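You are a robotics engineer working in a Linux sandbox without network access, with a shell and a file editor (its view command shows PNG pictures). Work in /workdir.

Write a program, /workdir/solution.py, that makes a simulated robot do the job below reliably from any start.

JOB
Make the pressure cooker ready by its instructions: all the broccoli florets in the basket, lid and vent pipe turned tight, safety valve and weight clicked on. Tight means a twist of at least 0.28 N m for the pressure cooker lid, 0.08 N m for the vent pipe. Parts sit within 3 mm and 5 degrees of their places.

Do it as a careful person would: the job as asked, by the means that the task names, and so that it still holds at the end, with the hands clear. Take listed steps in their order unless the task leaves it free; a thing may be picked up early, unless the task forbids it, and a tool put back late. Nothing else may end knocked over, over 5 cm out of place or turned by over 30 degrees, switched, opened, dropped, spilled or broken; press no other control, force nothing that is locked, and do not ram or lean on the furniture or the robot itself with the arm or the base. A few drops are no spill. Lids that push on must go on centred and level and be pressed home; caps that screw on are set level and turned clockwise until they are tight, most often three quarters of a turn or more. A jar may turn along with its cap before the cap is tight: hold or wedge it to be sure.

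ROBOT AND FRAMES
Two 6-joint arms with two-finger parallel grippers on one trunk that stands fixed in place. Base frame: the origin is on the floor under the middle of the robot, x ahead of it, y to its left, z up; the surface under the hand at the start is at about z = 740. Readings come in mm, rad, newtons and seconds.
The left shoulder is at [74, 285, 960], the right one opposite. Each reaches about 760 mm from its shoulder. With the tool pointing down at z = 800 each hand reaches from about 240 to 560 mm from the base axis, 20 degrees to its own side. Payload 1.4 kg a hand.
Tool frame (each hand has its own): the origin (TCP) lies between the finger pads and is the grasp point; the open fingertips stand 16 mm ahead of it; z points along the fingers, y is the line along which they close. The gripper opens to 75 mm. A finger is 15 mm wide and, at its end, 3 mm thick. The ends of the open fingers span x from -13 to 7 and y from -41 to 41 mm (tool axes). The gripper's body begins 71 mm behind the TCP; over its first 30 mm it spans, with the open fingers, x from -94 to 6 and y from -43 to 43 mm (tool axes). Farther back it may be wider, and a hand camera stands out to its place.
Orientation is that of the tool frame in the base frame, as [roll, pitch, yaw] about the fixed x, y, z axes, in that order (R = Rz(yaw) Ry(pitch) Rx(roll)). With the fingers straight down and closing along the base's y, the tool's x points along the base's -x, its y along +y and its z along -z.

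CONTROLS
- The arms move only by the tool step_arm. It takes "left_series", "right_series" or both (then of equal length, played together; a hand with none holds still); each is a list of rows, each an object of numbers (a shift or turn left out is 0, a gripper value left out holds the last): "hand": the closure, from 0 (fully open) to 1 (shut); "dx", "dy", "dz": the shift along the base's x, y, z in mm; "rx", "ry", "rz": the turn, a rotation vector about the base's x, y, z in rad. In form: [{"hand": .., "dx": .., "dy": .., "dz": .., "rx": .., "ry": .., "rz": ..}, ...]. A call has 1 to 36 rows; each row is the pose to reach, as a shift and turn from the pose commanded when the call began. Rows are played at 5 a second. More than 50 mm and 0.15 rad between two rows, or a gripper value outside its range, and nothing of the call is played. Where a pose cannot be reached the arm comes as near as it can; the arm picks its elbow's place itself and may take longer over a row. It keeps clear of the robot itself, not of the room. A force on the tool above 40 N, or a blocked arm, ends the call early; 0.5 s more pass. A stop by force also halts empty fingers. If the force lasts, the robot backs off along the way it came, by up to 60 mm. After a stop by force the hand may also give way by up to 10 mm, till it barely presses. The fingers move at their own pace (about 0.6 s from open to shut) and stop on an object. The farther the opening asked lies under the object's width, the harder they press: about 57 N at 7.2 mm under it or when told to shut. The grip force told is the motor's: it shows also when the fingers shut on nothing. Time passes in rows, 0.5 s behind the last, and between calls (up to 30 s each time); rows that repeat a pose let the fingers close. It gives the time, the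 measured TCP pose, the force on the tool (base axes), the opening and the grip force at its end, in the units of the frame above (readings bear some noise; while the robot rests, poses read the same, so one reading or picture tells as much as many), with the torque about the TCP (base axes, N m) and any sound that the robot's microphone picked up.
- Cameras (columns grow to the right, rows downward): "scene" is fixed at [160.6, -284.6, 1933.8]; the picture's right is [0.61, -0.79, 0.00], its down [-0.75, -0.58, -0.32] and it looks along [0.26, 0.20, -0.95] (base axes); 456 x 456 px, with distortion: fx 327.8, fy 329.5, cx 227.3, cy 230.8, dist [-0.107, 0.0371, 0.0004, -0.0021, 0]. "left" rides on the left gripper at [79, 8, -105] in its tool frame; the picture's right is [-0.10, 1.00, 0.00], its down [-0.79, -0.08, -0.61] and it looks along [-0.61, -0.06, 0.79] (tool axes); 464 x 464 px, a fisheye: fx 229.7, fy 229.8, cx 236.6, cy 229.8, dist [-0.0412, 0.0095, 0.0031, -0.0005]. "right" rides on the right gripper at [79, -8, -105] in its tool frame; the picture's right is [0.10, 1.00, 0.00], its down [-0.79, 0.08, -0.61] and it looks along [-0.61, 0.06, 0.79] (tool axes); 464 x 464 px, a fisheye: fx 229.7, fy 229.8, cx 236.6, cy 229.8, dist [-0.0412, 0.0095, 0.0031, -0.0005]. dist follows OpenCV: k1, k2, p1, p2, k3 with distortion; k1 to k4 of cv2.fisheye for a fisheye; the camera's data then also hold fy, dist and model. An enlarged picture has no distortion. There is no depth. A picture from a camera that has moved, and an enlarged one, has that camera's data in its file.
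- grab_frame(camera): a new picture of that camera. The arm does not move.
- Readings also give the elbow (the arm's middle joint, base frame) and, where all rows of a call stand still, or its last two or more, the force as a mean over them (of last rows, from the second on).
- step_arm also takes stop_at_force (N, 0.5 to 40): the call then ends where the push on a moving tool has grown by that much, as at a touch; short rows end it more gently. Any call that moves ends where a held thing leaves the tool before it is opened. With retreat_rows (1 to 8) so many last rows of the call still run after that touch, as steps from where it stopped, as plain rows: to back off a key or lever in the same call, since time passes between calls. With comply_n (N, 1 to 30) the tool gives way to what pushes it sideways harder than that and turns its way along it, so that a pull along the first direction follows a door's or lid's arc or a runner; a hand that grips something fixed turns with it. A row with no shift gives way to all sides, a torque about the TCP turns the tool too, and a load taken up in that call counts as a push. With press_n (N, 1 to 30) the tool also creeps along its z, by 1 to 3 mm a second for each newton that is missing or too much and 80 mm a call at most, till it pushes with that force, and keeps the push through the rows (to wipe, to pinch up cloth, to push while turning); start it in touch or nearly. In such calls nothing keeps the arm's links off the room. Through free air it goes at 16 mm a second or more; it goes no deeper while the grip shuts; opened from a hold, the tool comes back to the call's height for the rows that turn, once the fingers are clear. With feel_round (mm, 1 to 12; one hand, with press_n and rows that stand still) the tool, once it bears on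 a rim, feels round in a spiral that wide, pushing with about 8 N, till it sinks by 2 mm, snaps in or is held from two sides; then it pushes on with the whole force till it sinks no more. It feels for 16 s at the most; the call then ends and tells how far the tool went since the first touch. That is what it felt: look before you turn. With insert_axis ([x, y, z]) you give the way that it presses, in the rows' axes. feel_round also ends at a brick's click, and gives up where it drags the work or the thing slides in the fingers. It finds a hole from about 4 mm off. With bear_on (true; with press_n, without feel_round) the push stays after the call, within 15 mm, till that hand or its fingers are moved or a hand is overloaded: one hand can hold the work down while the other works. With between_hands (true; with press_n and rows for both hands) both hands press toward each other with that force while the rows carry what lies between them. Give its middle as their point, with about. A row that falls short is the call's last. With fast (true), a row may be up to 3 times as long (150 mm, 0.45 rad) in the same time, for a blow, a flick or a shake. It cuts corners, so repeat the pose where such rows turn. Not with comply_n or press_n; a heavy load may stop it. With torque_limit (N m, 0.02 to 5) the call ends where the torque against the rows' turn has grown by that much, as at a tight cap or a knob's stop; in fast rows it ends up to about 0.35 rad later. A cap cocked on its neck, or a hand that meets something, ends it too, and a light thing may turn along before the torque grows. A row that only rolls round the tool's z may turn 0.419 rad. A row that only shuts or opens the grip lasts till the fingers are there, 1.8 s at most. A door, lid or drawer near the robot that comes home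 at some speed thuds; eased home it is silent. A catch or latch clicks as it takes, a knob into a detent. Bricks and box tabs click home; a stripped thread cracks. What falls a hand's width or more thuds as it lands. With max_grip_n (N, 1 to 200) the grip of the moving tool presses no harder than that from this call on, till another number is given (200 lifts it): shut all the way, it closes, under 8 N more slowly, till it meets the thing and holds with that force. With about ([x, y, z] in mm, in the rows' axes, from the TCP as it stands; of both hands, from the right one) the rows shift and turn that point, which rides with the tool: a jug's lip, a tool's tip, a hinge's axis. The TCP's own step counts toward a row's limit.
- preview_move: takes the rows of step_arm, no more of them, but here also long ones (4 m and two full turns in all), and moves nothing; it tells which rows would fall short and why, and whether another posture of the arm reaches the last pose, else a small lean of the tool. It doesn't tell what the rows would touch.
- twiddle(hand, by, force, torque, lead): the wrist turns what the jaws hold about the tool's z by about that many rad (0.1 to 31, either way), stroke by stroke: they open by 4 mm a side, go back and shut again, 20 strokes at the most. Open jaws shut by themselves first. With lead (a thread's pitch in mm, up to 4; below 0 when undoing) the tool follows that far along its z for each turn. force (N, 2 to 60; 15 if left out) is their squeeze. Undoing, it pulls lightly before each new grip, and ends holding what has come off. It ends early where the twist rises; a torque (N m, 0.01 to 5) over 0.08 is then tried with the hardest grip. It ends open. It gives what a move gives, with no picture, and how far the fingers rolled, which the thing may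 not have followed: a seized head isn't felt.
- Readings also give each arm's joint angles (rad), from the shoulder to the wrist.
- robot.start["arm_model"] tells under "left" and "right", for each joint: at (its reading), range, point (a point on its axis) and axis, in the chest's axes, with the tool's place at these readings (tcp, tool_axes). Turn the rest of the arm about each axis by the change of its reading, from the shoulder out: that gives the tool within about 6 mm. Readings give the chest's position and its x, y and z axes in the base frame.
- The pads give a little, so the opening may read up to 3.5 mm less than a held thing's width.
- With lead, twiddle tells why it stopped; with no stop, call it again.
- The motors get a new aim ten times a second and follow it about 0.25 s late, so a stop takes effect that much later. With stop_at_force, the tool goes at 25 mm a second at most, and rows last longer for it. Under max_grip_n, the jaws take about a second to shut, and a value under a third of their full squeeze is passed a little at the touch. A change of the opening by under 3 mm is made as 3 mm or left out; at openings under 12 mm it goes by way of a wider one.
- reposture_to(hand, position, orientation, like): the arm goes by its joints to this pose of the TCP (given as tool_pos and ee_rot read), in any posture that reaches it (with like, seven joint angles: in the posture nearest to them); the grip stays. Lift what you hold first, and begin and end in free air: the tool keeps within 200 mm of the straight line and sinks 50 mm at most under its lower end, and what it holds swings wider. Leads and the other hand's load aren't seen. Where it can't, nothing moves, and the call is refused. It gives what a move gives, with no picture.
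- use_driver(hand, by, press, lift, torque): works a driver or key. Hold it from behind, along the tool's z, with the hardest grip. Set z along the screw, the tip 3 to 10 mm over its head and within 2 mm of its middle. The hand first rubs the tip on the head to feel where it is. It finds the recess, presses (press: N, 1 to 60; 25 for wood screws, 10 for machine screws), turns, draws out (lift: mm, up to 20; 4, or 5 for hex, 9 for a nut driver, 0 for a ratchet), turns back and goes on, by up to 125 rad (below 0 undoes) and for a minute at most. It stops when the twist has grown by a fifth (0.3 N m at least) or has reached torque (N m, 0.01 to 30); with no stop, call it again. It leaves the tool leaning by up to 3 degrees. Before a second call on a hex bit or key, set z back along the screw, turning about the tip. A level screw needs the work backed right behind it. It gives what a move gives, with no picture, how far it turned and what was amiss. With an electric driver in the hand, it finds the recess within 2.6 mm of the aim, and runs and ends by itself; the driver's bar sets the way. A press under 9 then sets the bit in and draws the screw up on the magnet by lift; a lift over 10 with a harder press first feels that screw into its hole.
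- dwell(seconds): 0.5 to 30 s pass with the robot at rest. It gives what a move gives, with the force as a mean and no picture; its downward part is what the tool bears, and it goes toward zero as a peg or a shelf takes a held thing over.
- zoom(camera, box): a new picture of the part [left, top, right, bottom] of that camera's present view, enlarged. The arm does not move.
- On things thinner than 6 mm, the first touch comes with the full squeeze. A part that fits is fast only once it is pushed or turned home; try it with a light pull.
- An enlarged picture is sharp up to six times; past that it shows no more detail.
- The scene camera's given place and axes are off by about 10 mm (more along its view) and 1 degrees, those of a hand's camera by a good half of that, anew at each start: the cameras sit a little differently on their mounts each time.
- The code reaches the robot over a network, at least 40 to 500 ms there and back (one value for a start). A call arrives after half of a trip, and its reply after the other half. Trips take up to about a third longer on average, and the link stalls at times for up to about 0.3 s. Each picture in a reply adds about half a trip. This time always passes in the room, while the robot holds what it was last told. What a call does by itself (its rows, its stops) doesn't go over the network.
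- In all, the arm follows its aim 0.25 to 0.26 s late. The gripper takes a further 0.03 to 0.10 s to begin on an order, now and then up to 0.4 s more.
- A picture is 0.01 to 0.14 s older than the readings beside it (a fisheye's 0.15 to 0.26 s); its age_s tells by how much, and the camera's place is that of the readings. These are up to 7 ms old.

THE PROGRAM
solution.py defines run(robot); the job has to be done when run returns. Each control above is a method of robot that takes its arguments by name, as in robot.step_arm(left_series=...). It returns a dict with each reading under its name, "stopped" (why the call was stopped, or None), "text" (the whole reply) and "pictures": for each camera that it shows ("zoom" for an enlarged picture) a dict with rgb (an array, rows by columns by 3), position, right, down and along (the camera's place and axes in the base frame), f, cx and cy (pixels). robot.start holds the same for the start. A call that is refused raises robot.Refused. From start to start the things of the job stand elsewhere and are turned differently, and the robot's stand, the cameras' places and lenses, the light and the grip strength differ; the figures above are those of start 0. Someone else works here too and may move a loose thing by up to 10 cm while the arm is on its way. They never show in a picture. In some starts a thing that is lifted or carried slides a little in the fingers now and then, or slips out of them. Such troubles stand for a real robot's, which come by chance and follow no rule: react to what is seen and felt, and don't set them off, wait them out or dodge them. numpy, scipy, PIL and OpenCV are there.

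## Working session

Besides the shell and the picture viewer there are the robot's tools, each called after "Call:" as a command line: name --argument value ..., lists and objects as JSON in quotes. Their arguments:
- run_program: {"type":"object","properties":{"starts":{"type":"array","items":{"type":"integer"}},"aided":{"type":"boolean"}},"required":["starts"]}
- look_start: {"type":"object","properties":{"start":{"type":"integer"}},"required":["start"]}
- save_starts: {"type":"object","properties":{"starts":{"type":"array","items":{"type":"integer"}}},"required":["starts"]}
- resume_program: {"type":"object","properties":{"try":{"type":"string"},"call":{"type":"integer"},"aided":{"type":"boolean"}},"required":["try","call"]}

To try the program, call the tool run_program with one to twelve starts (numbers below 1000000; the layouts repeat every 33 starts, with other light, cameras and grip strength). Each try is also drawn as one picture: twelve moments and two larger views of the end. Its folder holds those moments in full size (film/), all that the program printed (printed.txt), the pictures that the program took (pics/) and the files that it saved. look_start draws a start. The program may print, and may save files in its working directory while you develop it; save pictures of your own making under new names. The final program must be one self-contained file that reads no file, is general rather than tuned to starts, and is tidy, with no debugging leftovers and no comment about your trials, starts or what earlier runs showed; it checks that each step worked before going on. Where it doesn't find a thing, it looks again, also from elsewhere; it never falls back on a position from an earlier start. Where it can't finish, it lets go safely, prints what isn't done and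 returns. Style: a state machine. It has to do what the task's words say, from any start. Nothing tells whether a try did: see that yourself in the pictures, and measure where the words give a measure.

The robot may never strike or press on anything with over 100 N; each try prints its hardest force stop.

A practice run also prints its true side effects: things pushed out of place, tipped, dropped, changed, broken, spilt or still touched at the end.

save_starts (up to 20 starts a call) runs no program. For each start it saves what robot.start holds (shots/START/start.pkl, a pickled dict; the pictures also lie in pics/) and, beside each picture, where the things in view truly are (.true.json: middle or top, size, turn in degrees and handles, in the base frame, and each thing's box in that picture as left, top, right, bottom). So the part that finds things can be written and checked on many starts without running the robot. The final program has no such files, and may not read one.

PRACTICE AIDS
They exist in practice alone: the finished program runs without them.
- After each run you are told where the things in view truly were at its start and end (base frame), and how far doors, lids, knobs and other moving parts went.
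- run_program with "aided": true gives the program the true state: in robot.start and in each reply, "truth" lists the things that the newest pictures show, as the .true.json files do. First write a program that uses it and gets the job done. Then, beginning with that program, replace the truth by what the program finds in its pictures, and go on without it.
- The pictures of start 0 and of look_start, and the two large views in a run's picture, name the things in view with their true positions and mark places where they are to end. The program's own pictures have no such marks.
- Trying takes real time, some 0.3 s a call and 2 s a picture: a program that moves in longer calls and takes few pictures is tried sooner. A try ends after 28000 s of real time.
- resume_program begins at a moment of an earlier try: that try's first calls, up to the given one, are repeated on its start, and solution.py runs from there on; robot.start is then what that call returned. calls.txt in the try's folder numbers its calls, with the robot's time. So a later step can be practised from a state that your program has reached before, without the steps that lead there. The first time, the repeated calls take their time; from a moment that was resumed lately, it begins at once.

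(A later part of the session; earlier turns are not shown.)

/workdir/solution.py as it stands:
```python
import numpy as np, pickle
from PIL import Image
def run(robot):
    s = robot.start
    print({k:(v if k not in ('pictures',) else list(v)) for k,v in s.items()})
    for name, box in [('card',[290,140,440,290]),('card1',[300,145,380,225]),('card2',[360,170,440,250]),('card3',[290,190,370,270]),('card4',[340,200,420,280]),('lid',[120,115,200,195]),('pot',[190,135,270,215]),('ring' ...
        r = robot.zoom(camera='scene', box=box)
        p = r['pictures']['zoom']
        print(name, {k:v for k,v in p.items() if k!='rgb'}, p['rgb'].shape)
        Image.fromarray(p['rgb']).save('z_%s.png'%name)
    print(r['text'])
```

View /workdir/tmp/a.png

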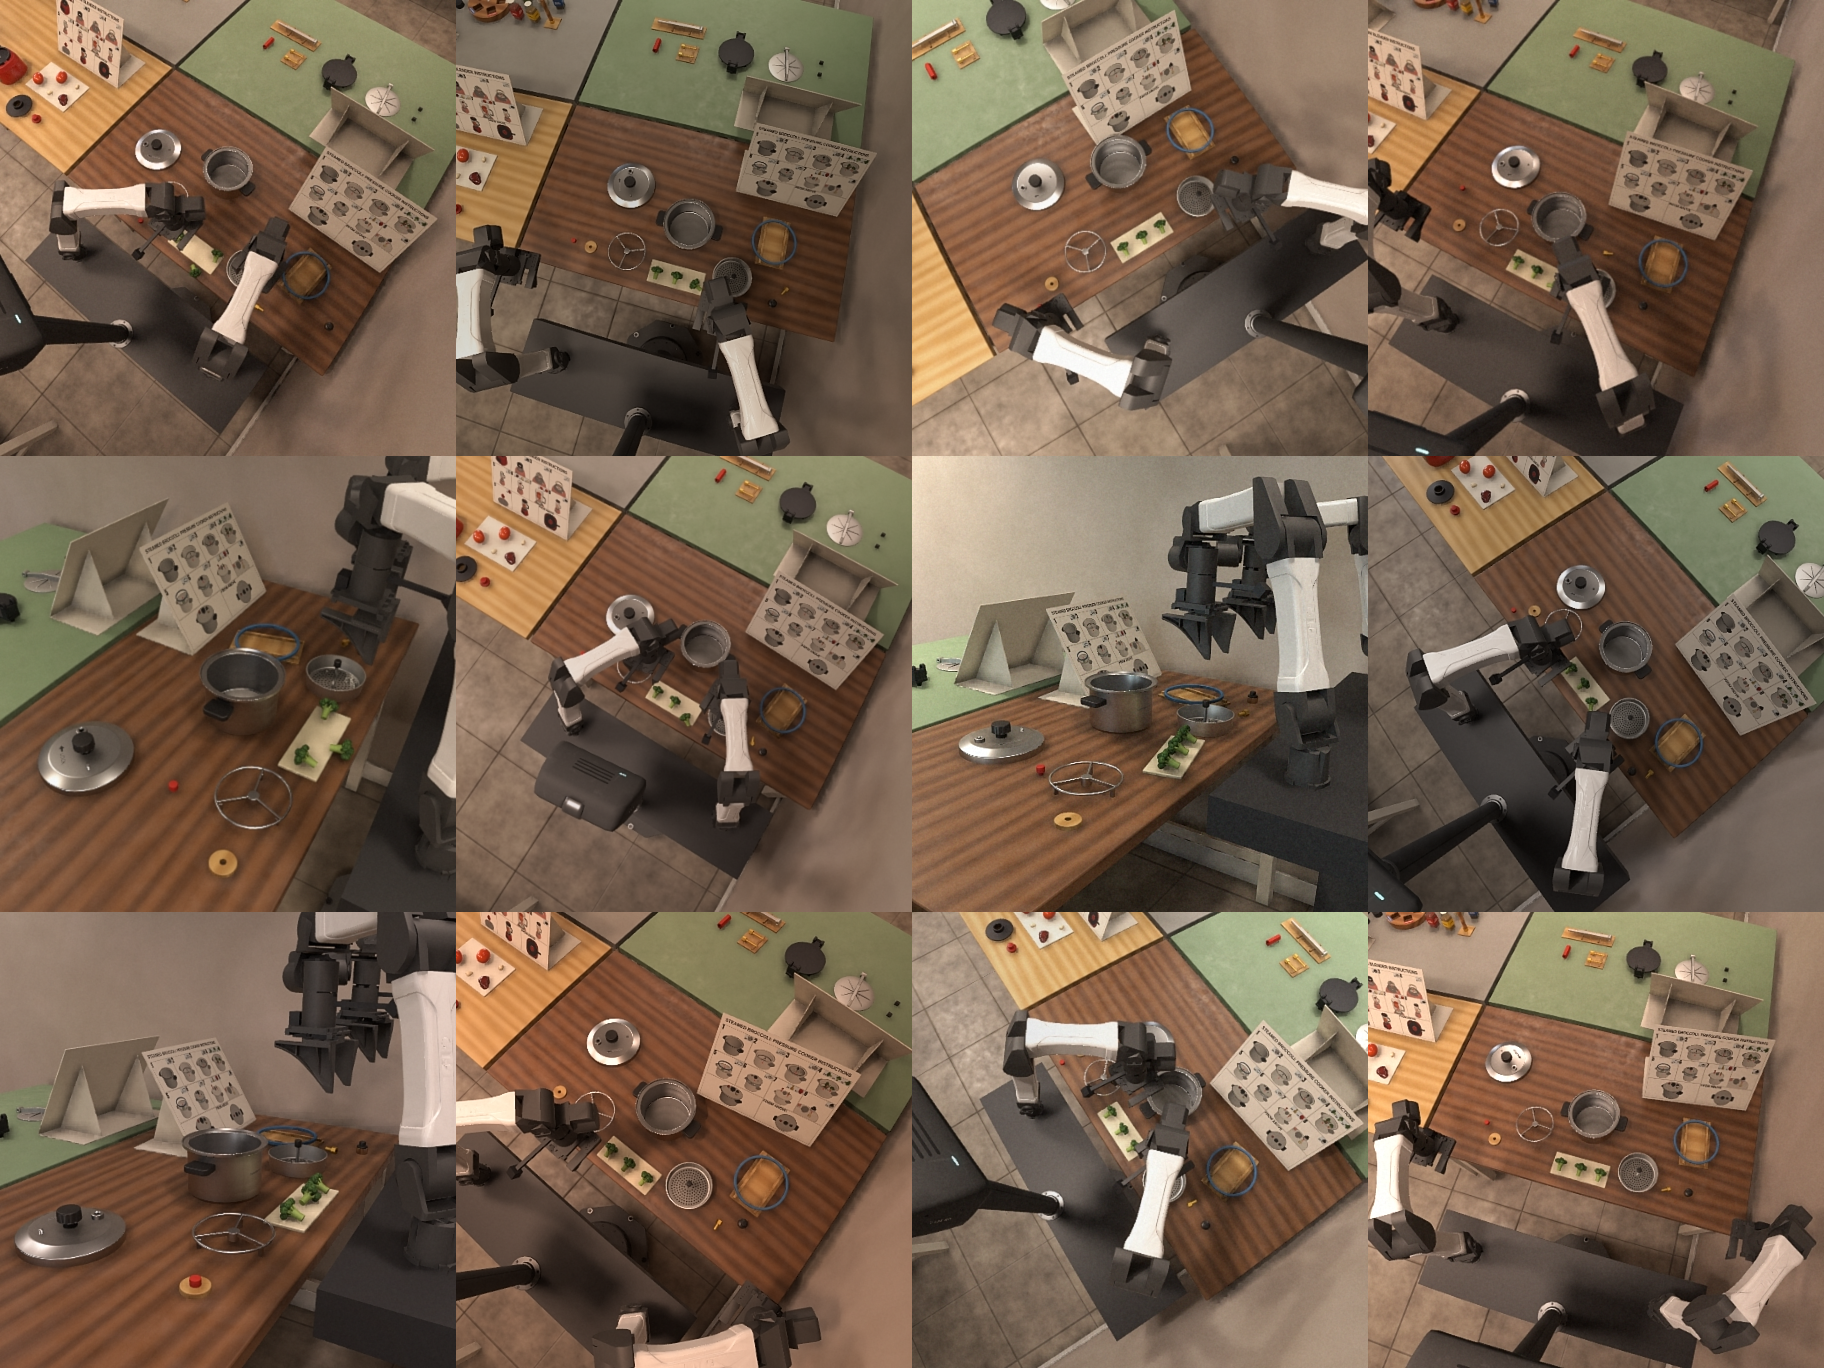

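```bash
cd /workdir; mkdir -p dev; cat > dev/base.py <<'EOF'
import numpy as np, pickle, time, cv2
from PIL import Image
from scipy.spatial.transform import Rotation as Rot
np.set_printoptions(precision=3, suppress=True, linewidth=200)
def rv(v): return Rot.from_rotvec(v).as_matrix()
def lg(R): return Rot.from_matrix(R).as_rotvec()
DOWN=np.diag([-1.,1,-1])
def ori(yaw=0,tilt=0,az=None):
    # yaw of tool about z, then tilt the fingers outward along az
    az=yaw if az is None else az
    return rv(np.radians(tilt)*np.array([np.sin(np.radians(az)),-np.cos(np.radians(az)),0]))@rv([0,0,np.radians(yaw)])@DOWN
class Bot:
    def __init__(s,robot):
        s.r=robot; s.last=robot.start; s.log=[]
        s.cmd={h:s.pose(h) for h in ('left','right')}
    def pose(s,h): return np.array(s.last[h+'_tool_pos']), Rot.from_euler('xyz',s.last[h+'_ee_rot']).as_matrix()
    def take(s,r):
        s.last={**s.last,**r}; return r
    def rel(s,h,d,w=np.zeros(3),hand=None,step=30,rstep=.12,hold=2,**kw):
        d=np.array(d,float); w=np.array(w,float)
        n=int(max(1,np.ceil(np.linalg.norm(d)/step),np.ceil(np.linalg.norm(w)/rstep)))
        rows=[]
        for i in list(range(1,n+1))+[n]*hold:
            a=i/n; row=dict(zip(['dx','dy','dz','rx','ry','rz'],map(float,np.r_[d*a,w*a])))
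            if hand is not None: row['hand']=hand
            rows.append(row)
        t=time.time()
        r=s.take(s.r.step_arm(**{h+'_series':rows},**kw))
        s.dt=time.time()-t
        s.cmd[h]=(s.cmd[h][0]+d, rv(w)@s.cmd[h][1])
        return r
    def to(s,h,p,R=None,**kw):
        p0,R0=s.cmd[h]
        R=R0 if R is None else R
        return s.rel(h,np.array(p)-p0,lg(R@R0.T),**kw)
    def show(s,h,tag=''):
        p,R=s.pose(h); L=s.last
        print(tag,h,'t',L['t'],'p',p,'err',p-s.cmd[h][0],np.degrees(lg(R@s.cmd[h][1].T)),'F',L[h+'_wrist_force'],'T',L[h+'_wrist_torque'],'q',L[h+'_joint angles'],'o',L[h+'_opening'],L.get('stopped'))
    def pic(s,cam,name,box=None):
        if box is None: r=s.r.grab_frame(camera=cam); p=r['pictures'][cam]
        else: r=s.r.zoom(camera=cam,box=[float(b) for b in box]); p=r['pictures']['zoom']
        Image.fromarray(p['rgb']).save(name+'.png')
        s.log.append(dict(name=name,cam=cam,pic=dict(p),state={k:v for k,v in s.last.items() if k not in('pictures',)},truth=r.get('truth')))
        return p
    def save(s): pickle.dump(s.log,open('log.pkl','wb'))
EOF
cat > dev/e1.py <<'EOF'
def run(robot):
    b=Bot(robot)
    r=b.to('left',[420,250,950]); b.show('left'); print(r['text']); print(r.keys(), r['pictures'].keys(), type(r['pictures']), b.dt)
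    t=time.time(); b.pic('left','a0'); print('pic',time.time()-t)
    b.to('left',[400,215,860]); b.show('left'); b.pic('left','a1')
    for i in range(6):
        b.rel('left',[1,0,0]); b.show('left','x+1')
    for i in range(8):
        b.rel('left',[-1,0,0]); b.show('left','x-1')
    for i in range(6):
        b.rel('left',[0,1,0]); b.show('left','y+1')
    for i in range(6):
        b.rel('left',[0,0,1]); b.show('left','z+1')
    print(b.dt)
    b.to('left',[400,215,950]); b.show('left')
    b.to('left',[530,400,880],ori(10,15)); b.show('left'); b.pic('left','a2')
    b.pic('left','a3',[140,100,330,290])
    b.to('left',[540,150,980],ori(-20,30)); b.show('left'); b.pic('left','a4')
    b.to('right',[370,-190,900]); b.show('right'); b.pic('right','a5')
    b.to('right',[304,-307,800]); b.show('right'); b.pic('right','a6')
    b.pic('right','a7',[180,120,300,240])
    b.to('right',[390,-530,820]); b.show('right'); b.pic('right','a8')
    b.to('right',[470,-374,880]); b.show('right'); b.pic('right','a9')
    b.to('left',[292,248,980],ori(0,0))
    b.to('left',[292,248,810],ori(0,0)); b.show('left'); b.pic('left','a10')
    b.to('left',[320,70,850],ori(0,0),hand=1); b.show('left'); b.pic('left','a11')
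    b.save()
EOF
cat dev/base.py dev/e1.py > solution.py
```

```text
(no output)
```

Call:
run_program --starts '[0]' --aided true

```text
start 0: the program ran to its end; ended at 63 s after 50 calls; force stops 0; side effects: none; picture: runs/003_start0/film.png
truly, at the start (base frame, mm): pressure cooker pot middle [632.0, 84.0, 797.0], turned -95.0 degrees; steamer trivet middle [430.0, 215.0, 752.0], turned -81.0 degrees; steamer basket middle [385.0, -190.0, 777.0], turned -90.0 degrees; broccoli floret middle [330.0, 85.0, 768.0], turned -90.0 degrees; broccoli floret middle [265.0, -39.0, 759.0], turned -173.0 degrees; broccoli floret middle [359.0, -73.0, 768.0], turned -64.0 degrees; sealing ring middle [502.0, -374.0, 759.0], turned -96.0 degrees; pressure cooker lid middle [571.0, 404.0, 769.0], turned -68.0 degrees; safety valve middle [292.0, 248.0, 750.0], turned 51.0 degrees; vent pipe middle [304.0, -307.0, 748.0], turned -84.0 degrees; pressure weight middle [401.0, -542.0, 756.0], turned -161.0 degrees; cream prep board middle [335.0, 10.0, 744.0], turned -90.0 degrees; long drying board middle [502.0, -374.0, 747.0], turned -96.0 degrees; valve holder middle [360.0, 360.0, 744.0], turned -90.0 degrees
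truly, at the end (base frame, mm): pressure cooker pot middle [632.0, 84.0, 797.0], turned -95.0 degrees; steamer trivet middle [430.0, 215.0, 752.0], turned -81.0 degrees; steamer basket middle [385.0, -190.0, 777.0], turned -90.0 degrees; broccoli floret middle [330.0, 85.0, 768.0], turned -90.0 degrees; broccoli floret middle [265.0, -39.0, 759.0], turned -173.0 degrees; broccoli floret middle [359.0, -73.0, 768.0], turned -64.0 degrees; sealing ring middle [502.0, -374.0, 759.0], turned -96.0 degrees; pressure cooker lid middle [571.0, 404.0, 769.0], turned -68.0 degrees; safety valve middle [292.0, 248.0, 750.0], turned 51.0 degrees; vent pipe middle [304.0, -307.0, 748.0], turned -84.0 degrees; pressure weight middle [401.0, -542.0, 756.0], turned -161.0 degrees; cream prep board middle [335.0, 10.0, 744.0], turned -90.0 degrees; long drying board middle [502.0, -374.0, 747.0], turned -96.0 degrees; instruction leaflet middle [777.0, -386.0, 873.0], turned -90.0 degrees; valve holder middle [360.0, 360.0, 744.0], turned -90.0 degrees
0.4] T [0.01, 0.01, 0.03] q [0.204, 0.527, 0.0, 1.637, 0.976, 1.578, 0.204] o 75.1 None
z+1 left t 33.1 p [398.4 221.  861.2] err [ 0.4  0.  -1.8] [ 0.286 -0.001  0.116] F [-0.8, 0.4, -0.4] T [0.0, -0.01, 0.03] q [0.206, 0.525, 0.0, 1.634, 0.977, 1.576, 0.204] o 75.1 None
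z+1 left t 34.4 p [398.5 221.8 862.9] err [ 0.5  0.8 -1.1] [ 0.286 -0.173  0.116] F [0.7, -0.9, -0.1] T [0.04, -0.06, 0.02] q [0.204, 0.522, 0.0, 1.634, 0.981, 1.576, 0.204] o 75.1 None
z+1 left t 35.6 p [398.  221.8 864. ] err [ 0.   0.8 -1. ] [ 0.286 -0.058  0.116] F [-0.5, 1.2, 0.1] T [-0.01, -0.03, -0.01] q [0.204, 0.522, 0.0, 1.632, 0.986, 1.576, 0.204] o 75.1 None
z+1 left t 36.8 p [398.6 221.8 865.6] err [ 0.6  0.8 -0.4] [ 0.286 -0.058  0.116] F [2.4, 0.0, 0.2] T [0.0, -0.04, 0.01] q [0.204, 0.52, 0.0, 1.627, 0.991, 1.576, 0.204] o 75.1 None
0.7449090480804443
 left t 38.4 p [400.7 216.5 948.9] err [ 0.7  1.5 -1.1] [ 0.286 -0.059 -0.113] F [-0.3, -0.3, -0.9] T [0.01, -0.01, -0.05] q [0.216, 0.475, 0.0, 1.358, 1.306, 1.576, 0.211] o 75.1 None
 left t 41.0 p [530.2 401.4 880.7] err [0.2 1.4 0.7] [0.058 0.173 0.428] F [-2.9, -0.2, -0.4] T [0.02, 0.0, 0.03] q [-0.211, 0.806, 0.0, 1.079, 0.998, 1.564, -0.03] o 75.1 None
 left t 44.4 p [540.3 149.3 981.1] err [ 0.3 -0.7  1.1] [-0.195 -0.015  0.211] F [-3.4, 0.3, -0.8] T [-0.01, -0.06, 0.0] q [0.298, 0.609, 0.0, 1.065, 0.942, 1.545, -0.04] o 75.1 None
 right t 46.6 p [ 369.9 -189.7  901.5] err [-0.1  0.3  1.5] [0.114 0.115 0.114] F [-1.9, -1.2, 0.6] T [0.04, 0.01, 0.0] q [0.3, 0.412, 0.0, 1.639, 1.089, 1.566, 0.297] o 75.1 None
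 right t 49.1 p [ 305.2 -307.3  799.9] err [ 1.2 -0.3 -0.1] [-0.24   0.    -0.183] F [0.4, 0.1, 0.4] T [-0.05, 0.0, -0.04] q [-0.026, 0.321, 0.0, 2.232, 0.588, 1.571, -0.024] o 75.1 None
 right t 52.2 p [ 389.2 -531.2  821.9] err [-0.8 -1.2  1.9] [-0.526  0.    -0.183] F [-2.1, 1.0, 0.2] T [-0.05, -0.02, -0.02] q [-0.553, 0.764, 0.0, 1.405, 0.97, 1.576, -0.552] o 75.1 None
 right t 54.9 p [ 470.6 -374.5  881.1] err [ 0.6 -0.5  1.1] [-0.114 -0.172  0.114] F [-3.1, 0.3, -0.1] T [-0.05, -0.02, 0.0] q [-0.162, 0.796, 0.0, 1.107, 1.236, 1.569, -0.168] o 75.1 None
 left t 60.1 p [293.6 247.3 810.5] err [ 1.6 -0.7  0.5] [ 0.091 -0.114  0.206] F [-0.2, 1.1, 0.5] T [0.02, 0.0, -0.01] q [0.188, 0.269, 0.0, 2.248, 0.625, 1.573, 0.19] o 75.1 None
 left t 62.8 p [319.6  67.8 849.8] err [-0.4 -2.2 -0.2] [-0.378  0.    -0.091] F [-0.5, 0.5, -0.1] T [-0.03, -0.04, -0.05] q [0.651, 0.513, 0.0, 1.703, 0.92, 1.566, 0.649] o 0.0 None
```

```bash
cd /workdir; cat > dev/mont.py <<'EOF'
import sys
from PIL import Image, ImageDraw
def mont(files,out='tmp/a.png',cols=4,size=None):
    ims=[Image.open(f).convert('RGB') if isinstance(f,str) else Image.fromarray(f) for f in files]
    w=size or max(i.width for i in ims)
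    cols=min(cols,len(ims))
    W=Image.new('RGB',(w*cols,w*((len(ims)+cols-1)//cols)))
    for i,m in enumerate(ims):
        if size: m=m.resize((size,int(size*m.height/m.width)),Image.LANCZOS)
        if isinstance(files[i],str): ImageDraw.Draw(m).text((2,2),files[i].split('/')[-1][:-4],fill=(255,255,0))
        W.paste(m,((i%cols)*w,(i//cols)*w))
    W.save(out)
if __name__=='__main__':
    a=sys.argv[1:]; cols=4; size=None
    while a[0].startswith('-'):
        if a[0]=='-c': cols=int(a[1])
        if a[0]=='-s': size=int(a[1])
        a=a[2:]
    mont(a,cols=cols,size=size)
EOF
head -42 runs/003_start0/printed.txt | cut -c1-230; ls runs/003_start0/pics | wc -l; python3 dev/mont.py runs/003_start0/a{0..11}.png
```

```text
 left t 3.0 p [420.3 249.6 950.6] err [ 0.3 -0.4  0.6] [ 0.344 -0.058  0.299] F [-1.9, -0.6, -0.2] T [0.04, -0.04, 0.02] q [0.127, 0.532, 0.0, 1.264, 1.34, 1.58, 0.129] o 75.1 None
t: 3.0
left_tool_pos: [420.3, 249.6, 950.6]
left_ee_rot: [3.135, 0.005, -3.14]
left_wrist_force: [-1.9, -0.6, -0.2]
left_mean force: [-2.56, 0.34, -0.63]
left_wrist_torque: [0.04, -0.04, 0.02]
left_opening: 75.1
left_gripper_force: 0.1
left_joint angles: [0.127, 0.532, 0.0, 1.264, 1.34, 1.58, 0.129]
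left_elbow: [212.9, 280.1, 1187.0]
right_tool_pos: [318.7, -232.6, 1000.6]
right_ee_rot: [3.136, 0.0, -3.14]
right_wrist_force: [0.2, 0.7, 0.5]
right_mean force: [0.46, -0.26, 0.3]
right_wrist_torque: [-0.01, 0.02, -0.03]
right_opening: 75.1
right_gripper_force: 0.1
right_joint angles: [0.216, 0.147, 0.0, 1.587, 1.408, 1.567, 0.215]
right_elbow: [117.0, -287.0, 1220.9]
left joints allow a turn about the tool's z of: [2.269, -1.92]
chest position: [-0.1, 0.0, 960.1]
chest axes: [[1.0, 0.0, 0.0], [0.0, 1.0, 0.0], [0.0, 0.0, 1.0]]
dict_keys(['stopped', 'text', 't', 'left_tool_pos', 'left_ee_rot', 'left_wrist_force', 'left_mean force', 'left_wrist_torque', 'left_opening', 'left_gripper_force', 'left_joint angles', 'left_elbow', 'right_tool_pos', 'right_ee_ro
pic 0.8179843425750732
 left t 5.0 p [399.8 214.7 861.7] err [-0.2 -0.3  1.7] [ 0.286 -0.059 -0.113] F [0.4, 0.3, 0.2] T [0.01, 0.03, 0.0] q [0.222, 0.536, 0.0, 1.618, 0.983, 1.578, 0.216] o 75.1 None
x+1 left t 6.5 p [400.8 215.2 860.6] err [-0.2  0.2  0.6] [ 0.286 -0.059 -0.113] F [-2.5, 0.0, 0.4] T [0.03, 0.0, 0.0] q [0.22, 0.541, 0.0, 1.614, 0.983, 1.578, 0.216] o 75.1 None
x+1 left t 7.7 p [401.  215.5 860.1] err [-1.   0.5  0.1] [0.287 0.056 0.001] F [-1.1, 0.1, -1.0] T [0.02, 0.02, 0.01] q [0.22, 0.543, 0.0, 1.614, 0.983, 1.578, 0.216] o 75.1 None
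x+1 left t 8.9 p [403.1 215.4 860. ] err [0.1 0.4 0. ] [ 0.229 -0.173  0.001] F [-1.7, 0.6, 0.6] T [0.02, -0.04, 0.01] q [0.218, 0.548, 0.0, 1.606, 0.983, 1.578, 0.215] o 75.1 None
x+1 left t 10.1 p [404.1 215.2 860.1] err [0.1 0.2 0.1] [ 0.229 -0.172  0.116] F [-3.0, 0.7, 0.2] T [0.02, -0.02, 0.01] q [0.218, 0.55, 0.0, 1.602, 0.984, 1.578, 0.215] o 75.1 None
x+1 left t 11.3 p [405.  215.5 859.8] err [ 0.   0.5 -0.2] [ 0.229 -0.172  0.116] F [-1.5, 0.9, 1.3] T [0.03, 0.03, 0.0] q [0.216, 0.555, 0.0, 1.597, 0.984, 1.578, 0.215] o 75.1 None
x+1 left t 12.5 p [405.3 216.  859.9] err [-0.7  1.  -0.1] [ 0.229 -0.172  0.116] F [-2.1, 1.6, -0.2] T [0.03, 0.01, 0.03] q [0.215, 0.555, 0.0, 1.597, 0.984, 1.578, 0.215] o 75.1 None
x-1 left t 13.7 p [405.1 215.4 859.8] err [ 0.1  0.4 -0.2] [ 0.229 -0.172  0.116] F [1.0, 0.0, 0.1] T [-0.02, -0.03, 0.01] q [0.216, 0.555, 0.0, 1.595, 0.986, 1.578, 0.215] o 75.1 None
x-1 left t 14.9 p [403.4 215.5 859.1] err [-0.6  0.5 -0.9] [0.287 0.114 0.001] F [0.9, -0.2, -0.2] T [0.01, 0.01, 0.0] q [0.218, 0.553, 0.0, 1.602, 0.984, 1.578, 0.215] o 75.1 None
x-1 left t 16.1 p [402.3 215.7 859.5] err [-0.7  0.7 -0.5] [0.287 0.114 0.001] F [1.8, -0.1, -0.5] T [0.05, -0.02, -0.03] q [0.218, 0.55, 0.0, 1.607, 0.984, 1.578, 0.215] o 75.1 None
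x-1 left t 17.3 p [402.3 215.7 859.5] err [ 0.3  0.7 -0.5] [0.287 0.114 0.001] F [1.4, 0.1, 0.2] T [0.02, -0.06, 0.03] q [0.218, 0.55, 0.0, 1.607, 0.984, 1.578, 0.215] o 75.1 None
x-1 left t 18.5 p [401.2 215.7 859.7] err [ 0.2  0.7 -0.3] [ 0.286 -0.001  0.001] F [1.7, -0.5, 0.2] T [0.03, -0.01, 0.0] q [0.218, 0.545, 0.0, 1.613, 0.983, 1.578, 0.215] o 75.1 None
x-1 left t 19.7 p [399.5 215.9 859.4] err [-0.5  0.9 -0.6] [ 0.287  0.113 -0.114] F [2.6, -0.5, -0.1] T [0.05, 0.05, 0.06] q [0.22, 0.539, 0.0, 1.623, 0.979, 1.578, 0.215] o 75.1 None
x-1 left t 20.9 p [398.7 216.1 860. ] err [-0.3  1.1  0. ] [0.287 0.114 0.001] F [1.9, -0.7, -0.6] T [0.03, 0.01, 0.02] q [0.218, 0.534, 0.0, 1.627, 0.979, 1.578, 0.215] o 75.1 None
x-1 left t 22.1 p [397.2 216.4 860.2] err [-0.8  1.4  0.2] [ 0.287  0.113 -0.114] F [1.9, -0.8, 0.6] T [0.05, 0.0, -0.07] q [0.22, 0.531, 0.0, 1.634, 0.977, 1.576, 0.215] o 75.1 None
y+1 left t 23.4 p [397.5 216.7 860. ] err [-0.5  0.7  0. ] [ 0.286 -0.001  0.001] F [-0.4, -1.5, 0.5] T [-0.03, -0.03, -0.01] q [0.218, 0.531, 0.0, 1.634, 0.976, 1.576, 0.215] o 75.1 None
y+1 left t 24.6 p [397.3 217.6 859.6] err [-0.7  0.6 -0.4] [0.287 0.114 0.115] F [1.1, -0.4, -0.2] T [0.08, 0.01, 0.02] q [0.216, 0.531, 0.0, 1.637, 0.974, 1.576, 0.215] o 75.1 None
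30
```

View /workdir/tmp/a.png

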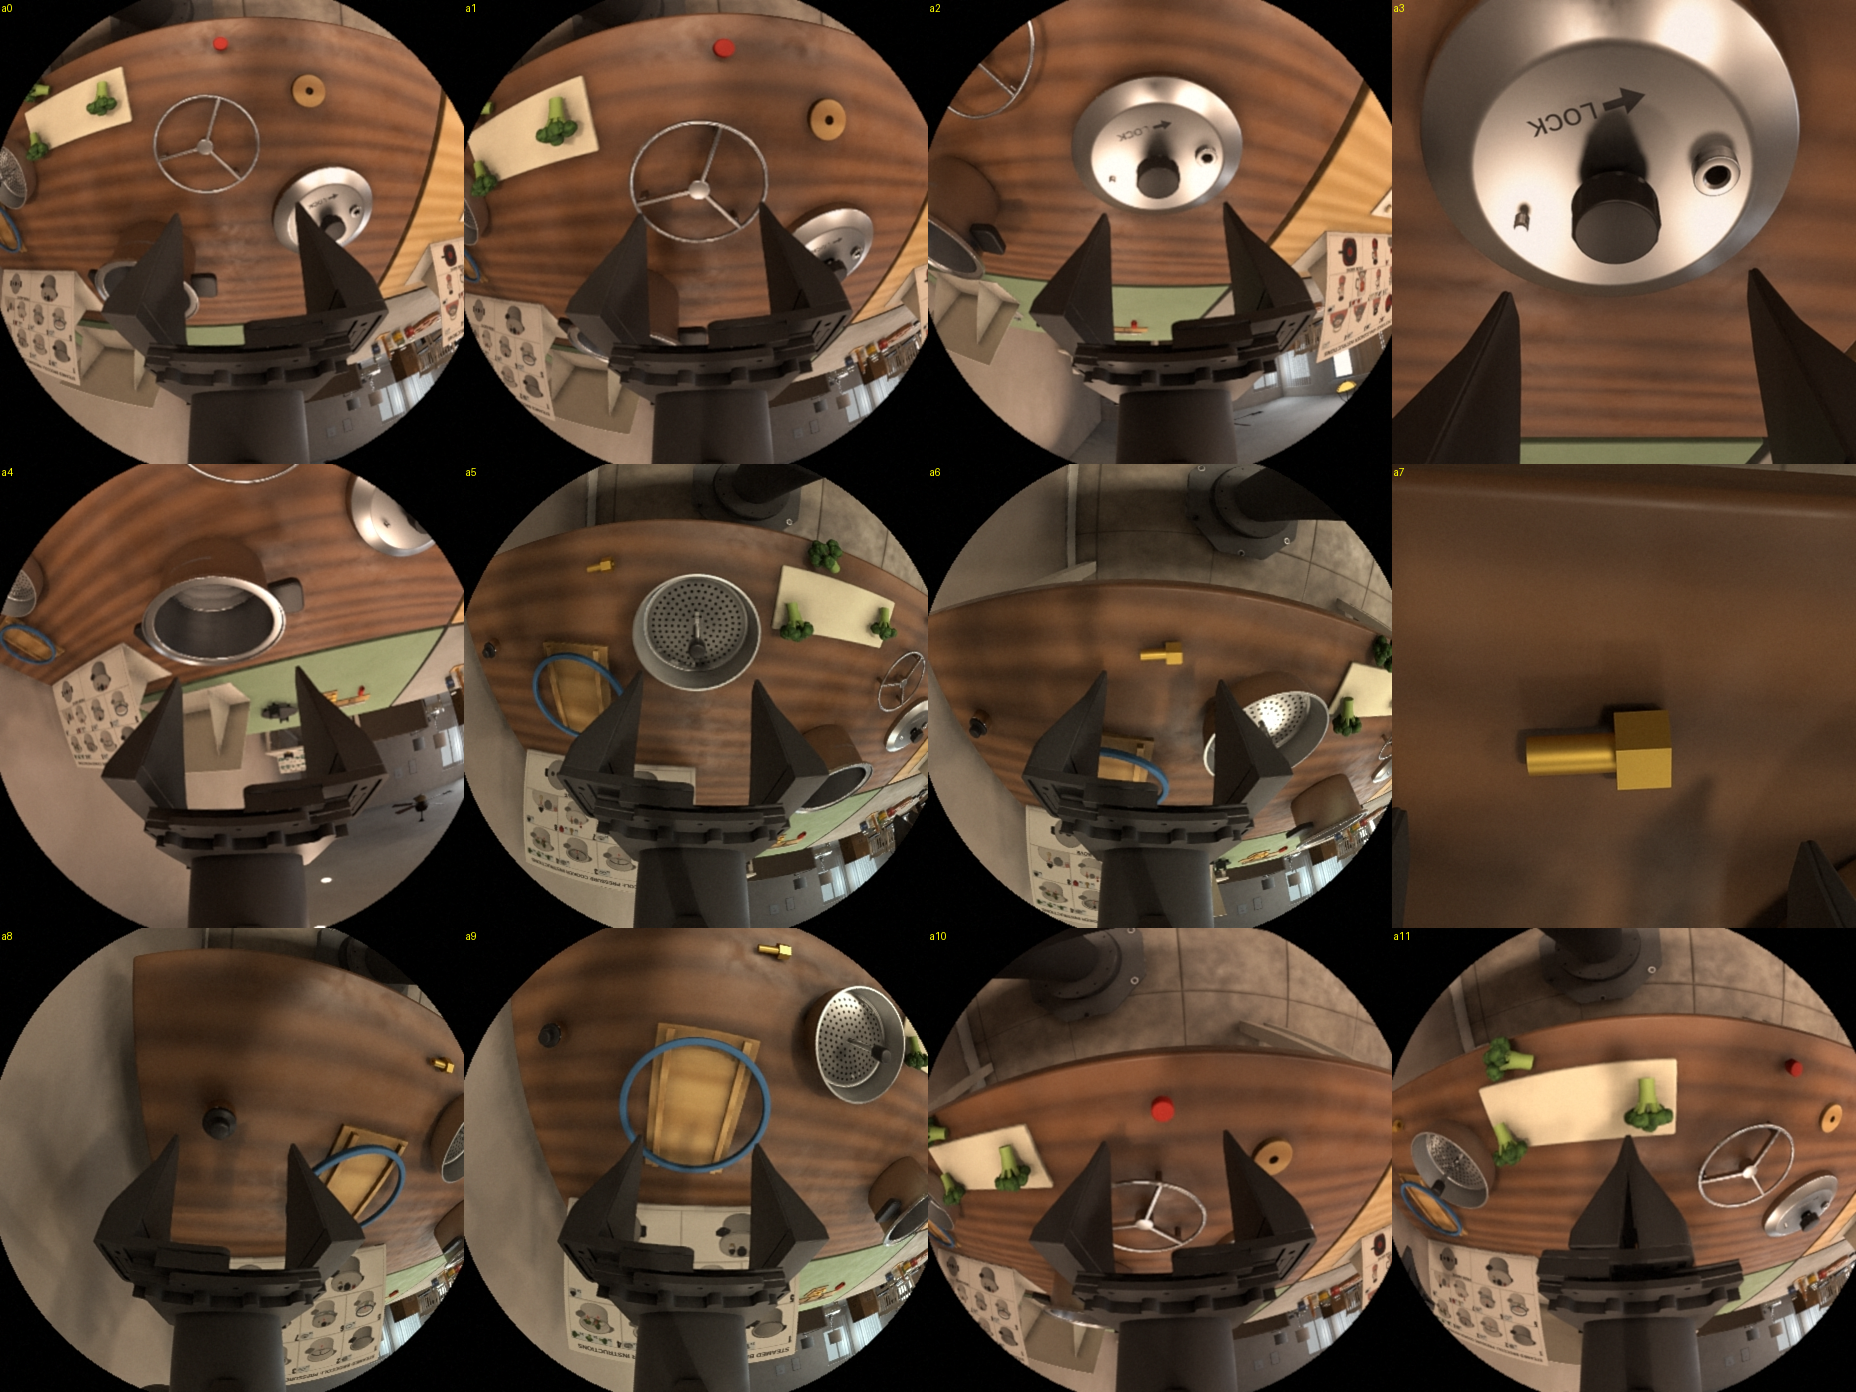

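```bash
cd /workdir; sed -n 23p runs/003_start0/printed.txt; cat > dev/cam.py <<'EOF'
import numpy as np
def camR(p): return np.array([p['right'],p['down'],p['along']],float).T
def proj_local(p,X):
    X=np.asarray(X,float); x,y,z=X[...,0],X[...,1],X[...,2]
    m=p.get('model'); f=p['f']; fy=p.get('fy',f)
    if m=='fisheye':
        r=np.hypot(x,y)+1e-12; th=np.arctan2(r,z); k=p['dist']; t2=th*th
        d=th*(1+t2*(k[0]+t2*(k[1]+t2*(k[2]+t2*k[3]))))
        u,v=x/r*d,y/r*d
    else:
        u,v=x/z,y/z
        if m=='radial':
            k1,k2,p1,p2,k3=p['dist']; r2=u*u+v*v; s=1+r2*(k1+r2*(k2+r2*k3))
            u,v=u*s+2*p1*u*v+p2*(r2+2*u*u), v*s+p1*(r2+2*v*v)+2*p2*u*v
    return np.stack([f*u+p['cx'],fy*v+p['cy']],-1)
def proj(p,X): return proj_local(p,(np.asarray(X,float)-p['position'])@camR(p))
EOF
cat > tmp/t.py <<'EOF'
import sys; sys.path.insert(0,'dev')
from base import *; from cam import *; from mont import mont
L=pickle.load(open('runs/003_start0/log.pkl','rb'))
out=[]
def circ(c,r): a=np.linspace(0,2*np.pi,90); return np.c_[c[0]+r*np.cos(a),c[1]+r*np.sin(a),np.full(90,c[2])]
C=[((632,84,854),92),((430,215,763),71),((385,-190,778),73),((502,-374,760),83),((571,404,748),97.5),((571,404,798),20),((292,248,760),9),((360,360,749),24),((401,-542,773),8),((304,-307,748),5)]
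for e in L:
    p=e['pic']; im=p['rgb'].copy()
    for c,r in C:
        for u in proj(p,circ(c,r)):
            if 0<=u[0]<463 and 0<=u[1]<463: im[int(round(u[1])),int(round(u[0]))]=(0,255,0)
    out.append(im)
mont([out[i] for i in (0,1,2,4,5,8,9,10)])
print({k:v for k,v in L[3]['pic'].items() if k!='rgb'})
EOF
python3 tmp/t.py
```

```text
chest axes: [[1.0, 0.0, 0.0], [0.0, 1.0, 0.0], [0.0, 0.0, 1.0]]
{'position': array([425.9, 390.2, 960.4]), 'right': array([-0.088,  0.996,  0.026]), 'down': array([0.607, 0.033, 0.794]), 'along': array([ 0.79 ,  0.085, -0.608]), 'f': 454.2, 'cx': 236.4, 'cy': 325.1, 'age_s': 0.25}
```

View /workdir/tmp/a.png

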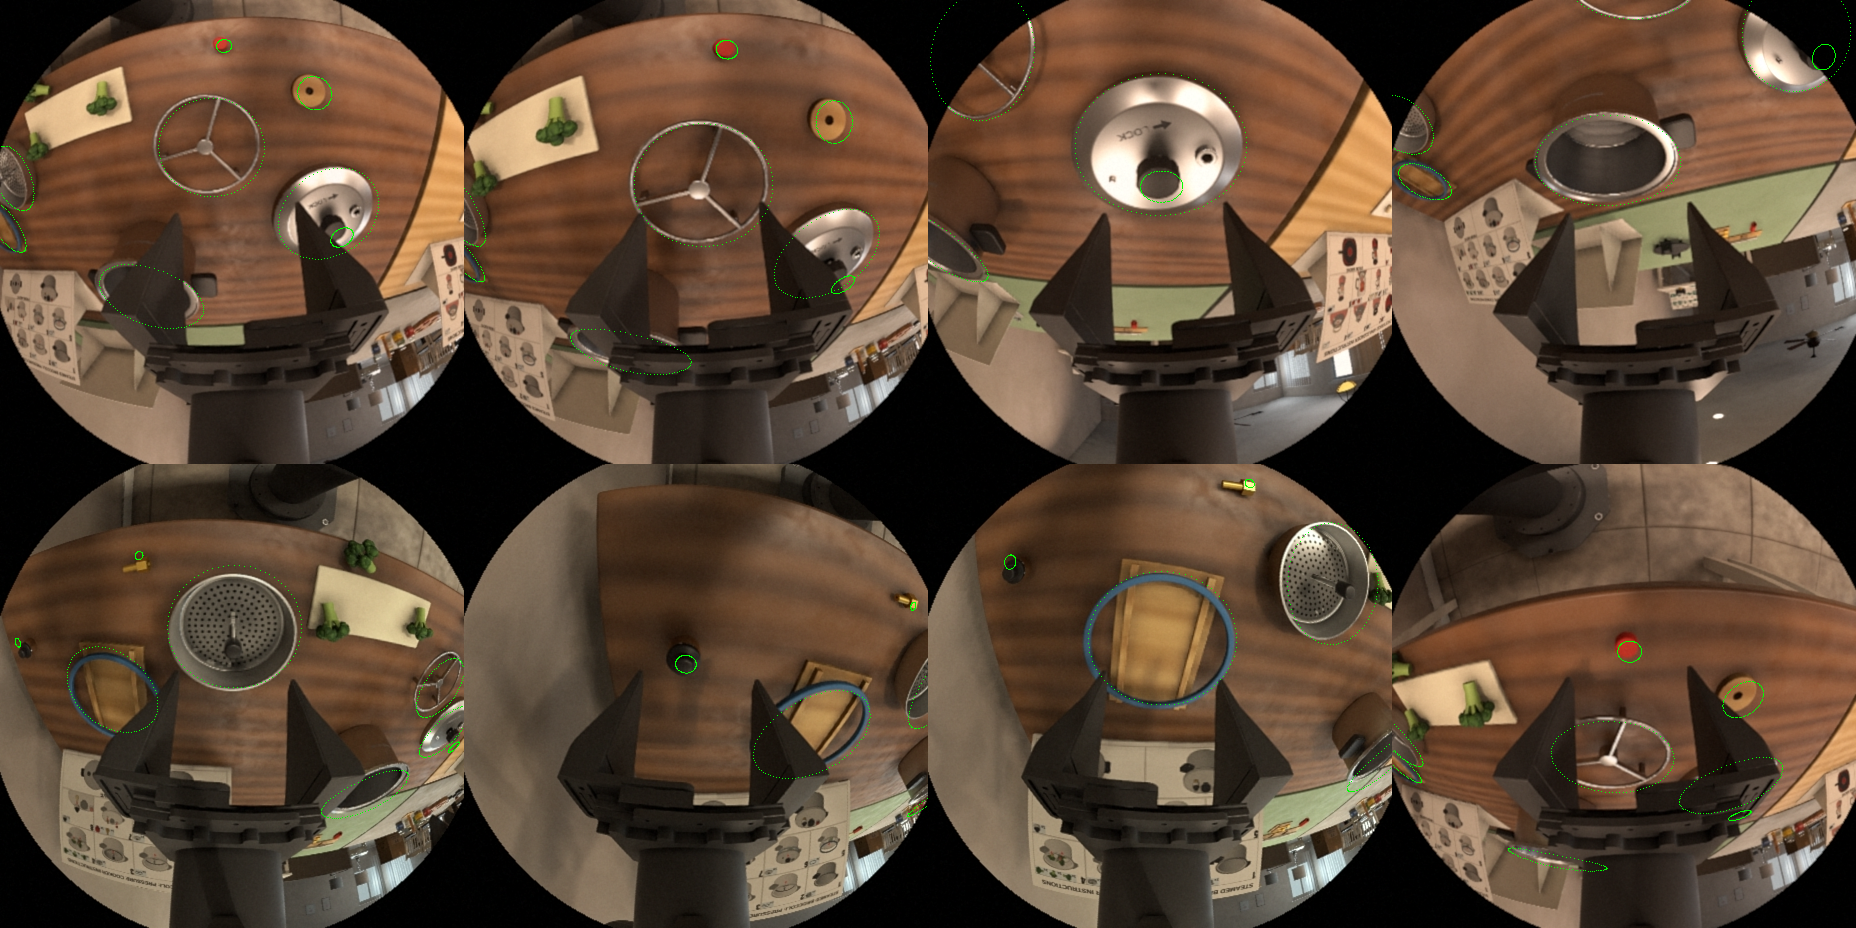

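```bash
cd /workdir; cat > dev/e2.py <<'EOF'
def zoom_at(b,cam,X,rad,name):
    p=b.r.grab_frame(camera=cam)['pictures'][cam]
    u=proj(p,X); d=np.linalg.norm(np.array(X)-p['position']); s=max(p['f']*rad/d,39)
    n=p['rgb'].shape[0]
    u=np.clip(u,s,n-s)
    return b.pic(cam,name,[u[0]-s,u[1]-s,u[0]+s,u[1]+s])
def run(robot):
    b=Bot(robot)
    T={t['name']:np.array(t['centre']) for t in robot.start['truth']}
    b.to('right',[330,-330,1000]);
    b.to('left',[400,330,880]); 
    zoom_at(b,'scene',[410,330,960],150,'a0')
    b.to('left',[400,330,880],ori(-90)); 
    zoom_at(b,'scene',[410,330,960],150,'a1')
    b.to('left',[400,330,900],ori(0)); 
    b.to('left',[400,400,1000],ori(0)); 
    zoom_at(b,'scene',T['pressure cooker pot'],130,'a2')
    zoom_at(b,'scene',T['steamer trivet'],100,'a3')
    zoom_at(b,'scene',T['safety valve'],30,'a4')
    zoom_at(b,'scene',T['pressure cooker lid'],100,'a5')
    b.to('left',[560,340,840],ori(0,40)); b.show('left')
    zoom_at(b,'left',T['pressure cooker lid'],110,'a6')
    b.to('left',[460,340,950],ori(0,10)); b.show('left')
    b.to('left',[430,90,930],ori(-30,30)); b.show('left')
    zoom_at(b,'left',T['pressure cooker pot']+[0,0,20],130,'a7')
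    b.to('left',[540,0,930],ori(-30,10)); b.show('left')
    zoom_at(b,'left',T['pressure cooker pot']+[0,0,57],110,'a8')
    b.to('left',[360,340,1000],ori(0,0)); b.show('left')
    b.to('right',[330,-230,900],ori(20,20));
    b.to('right',[330,-230,850],ori(20,40)); b.show('right')
    zoom_at(b,'right',T['steamer basket'],90,'a9')
    b.to('right',[330,-300,900],ori(-20,20));
    b.to('right',[320,-370,830],ori(-20,35)); b.show('right')
    zoom_at(b,'right',T['pressure weight'],30,'a10')
    zoom_at(b,'right',T['vent pipe'],30,'a11')
    b.save()
EOF
cat dev/base.py dev/cam.py dev/e2.py > solution.py
```

```text
(no output)
```

Call:
run_program --starts '[8]' --aided true

```text
start 8: the program ran to its end; ended at 39 s after 38 calls; force stops 0; side effects: none; picture: runs/004_start8/film.png
truly, at the start (base frame, mm): pressure cooker pot middle [520.0, 10.0, 797.0], turned -90.0 degrees; steamer trivet middle [389.0, 207.0, 752.0], turned -74.0 degrees; steamer basket middle [431.0, -194.0, 777.0], turned -88.0 degrees; broccoli floret middle [330.0, 85.0, 768.0], turned -90.0 degrees; broccoli floret middle [329.0, 0.0, 769.0], turned 171.0 degrees; broccoli floret middle [330.0, -65.0, 768.0], turned -90.0 degrees; sealing ring middle [537.0, -376.0, 759.0], turned -93.0 degrees; pressure cooker lid middle [646.0, 339.0, 769.0], turned 67.0 degrees; safety valve middle [371.0, 356.0, 751.0], turned -68.0 degrees; vent pipe middle [395.0, -352.0, 748.0], turned -13.0 degrees; pressure weight middle [321.0, -392.0, 756.0], turned -96.0 degrees; cream prep board middle [335.0, 10.0, 744.0], turned -90.0 degrees; valve holder middle [371.0, 356.0, 744.0], turned -68.0 degrees; long drying board middle [537.0, -376.0, 747.0], turned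 -93.0 degrees
truly, at the end (base frame, mm): pressure cooker pot middle [520.0, 10.0, 797.0], turned -90.0 degrees; steamer trivet middle [389.0, 207.0, 752.0], turned -74.0 degrees; steamer basket middle [431.0, -194.0, 777.0], turned -88.0 degrees; broccoli floret middle [330.0, 85.0, 768.0], turned -90.0 degrees; broccoli floret middle [329.0, 0.0, 769.0], turned 171.0 degrees; broccoli floret middle [330.0, -65.0, 768.0], turned -90.0 degrees; sealing ring middle [537.0, -376.0, 759.0], turned -93.0 degrees; pressure cooker lid middle [646.0, 339.0, 769.0], turned 67.0 degrees; safety valve middle [371.0, 356.0, 751.0], turned -68.0 degrees; vent pipe middle [395.0, -352.0, 748.0], turned -13.0 degrees; pressure weight middle [321.0, -392.0, 756.0], turned -96.0 degrees; long drying board middle [537.0, -376.0, 747.0], turned -93.0 degrees; valve holder middle [371.0, 356.0, 744.0], turned -68.0 degrees; cream prep board middle [335.0, 10.0, 744.0], turned -90.0 degrees
 left t 19.1 p [559.8 340.2 841.2] err [-0.2  0.2  1.2] [ 0.07   0.007 -0.262] F [-0.6, 0.0, 0.8] T [-0.02, 0.02, -0.01] q [-0.094, 0.576, 0.0, 1.766, 0.105, 1.508, -0.077] o 75.0 None
 left t 21.4 p [460.  340.2 950.4] err [0.  0.2 0.4] [-0.09  -0.027  0.075] F [-1.8, -0.1, -1.6] T [-0.03, -0.01, 0.02] q [-0.098, 0.522, 0.0, 1.265, 1.182, 1.552, -0.094] o 75.0 None
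 left t 24.2 p [429.6  89.7 930.1] err [-0.4 -0.3  0.1] [ 0.064  0.268 -0.274] F [-0.8, 0.6, -0.8] T [0.0, 0.03, -0.02] q [0.515, 0.298, 0.0, 1.719, 0.606, 1.564, -0.01] o 75.0 None
 left t 25.9 p [502.2  31.3 930.1] err [-37.8  31.3   0.1] [-3.625 -5.877 -0.048] F [-2.4, 1.1, 0.1] T [-0.06, -0.06, -0.03] q [0.545, 1.108, 0.0, 0.318, 1.421, 1.574, 0.021] o 75.0 None
 left t 30.0 p [322.4 371.5 999.5] err [-37.6  31.5  -0.5] [ 0.204 -6.704 -0.011] F [1.3, 0.0, -0.7] T [0.04, -0.02, -0.01] q [-0.243, 0.058, 0.0, 1.674, 1.295, 1.546, -0.241] o 75.0 None
 right t 33.5 p [ 330.5 -230.9  850. ] err [ 0.5 -0.9  0. ] [-0.166  0.252 -0.143] F [2.5, 1.2, -0.7] T [0.0, 0.02, 0.0] q [0.218, -0.229, 0.0, 2.695, -0.016, 1.491, -0.099] o 75.0 None
 right t 38.0 p [ 320.9 -369.9  831.1] err [0.9 0.1 1.1] [-0.431  0.271 -0.435] F [-1.1, 0.3, 1.2] T [0.01, 0.02, 0.0] q [-0.229, -0.147, 0.0, 2.686, -0.002, 1.651, 0.099] o 75.0 None
```

```bash
cd /workdir; python3 dev/mont.py runs/004_start8/a{0..11}.png
```

```text
(no output)
```

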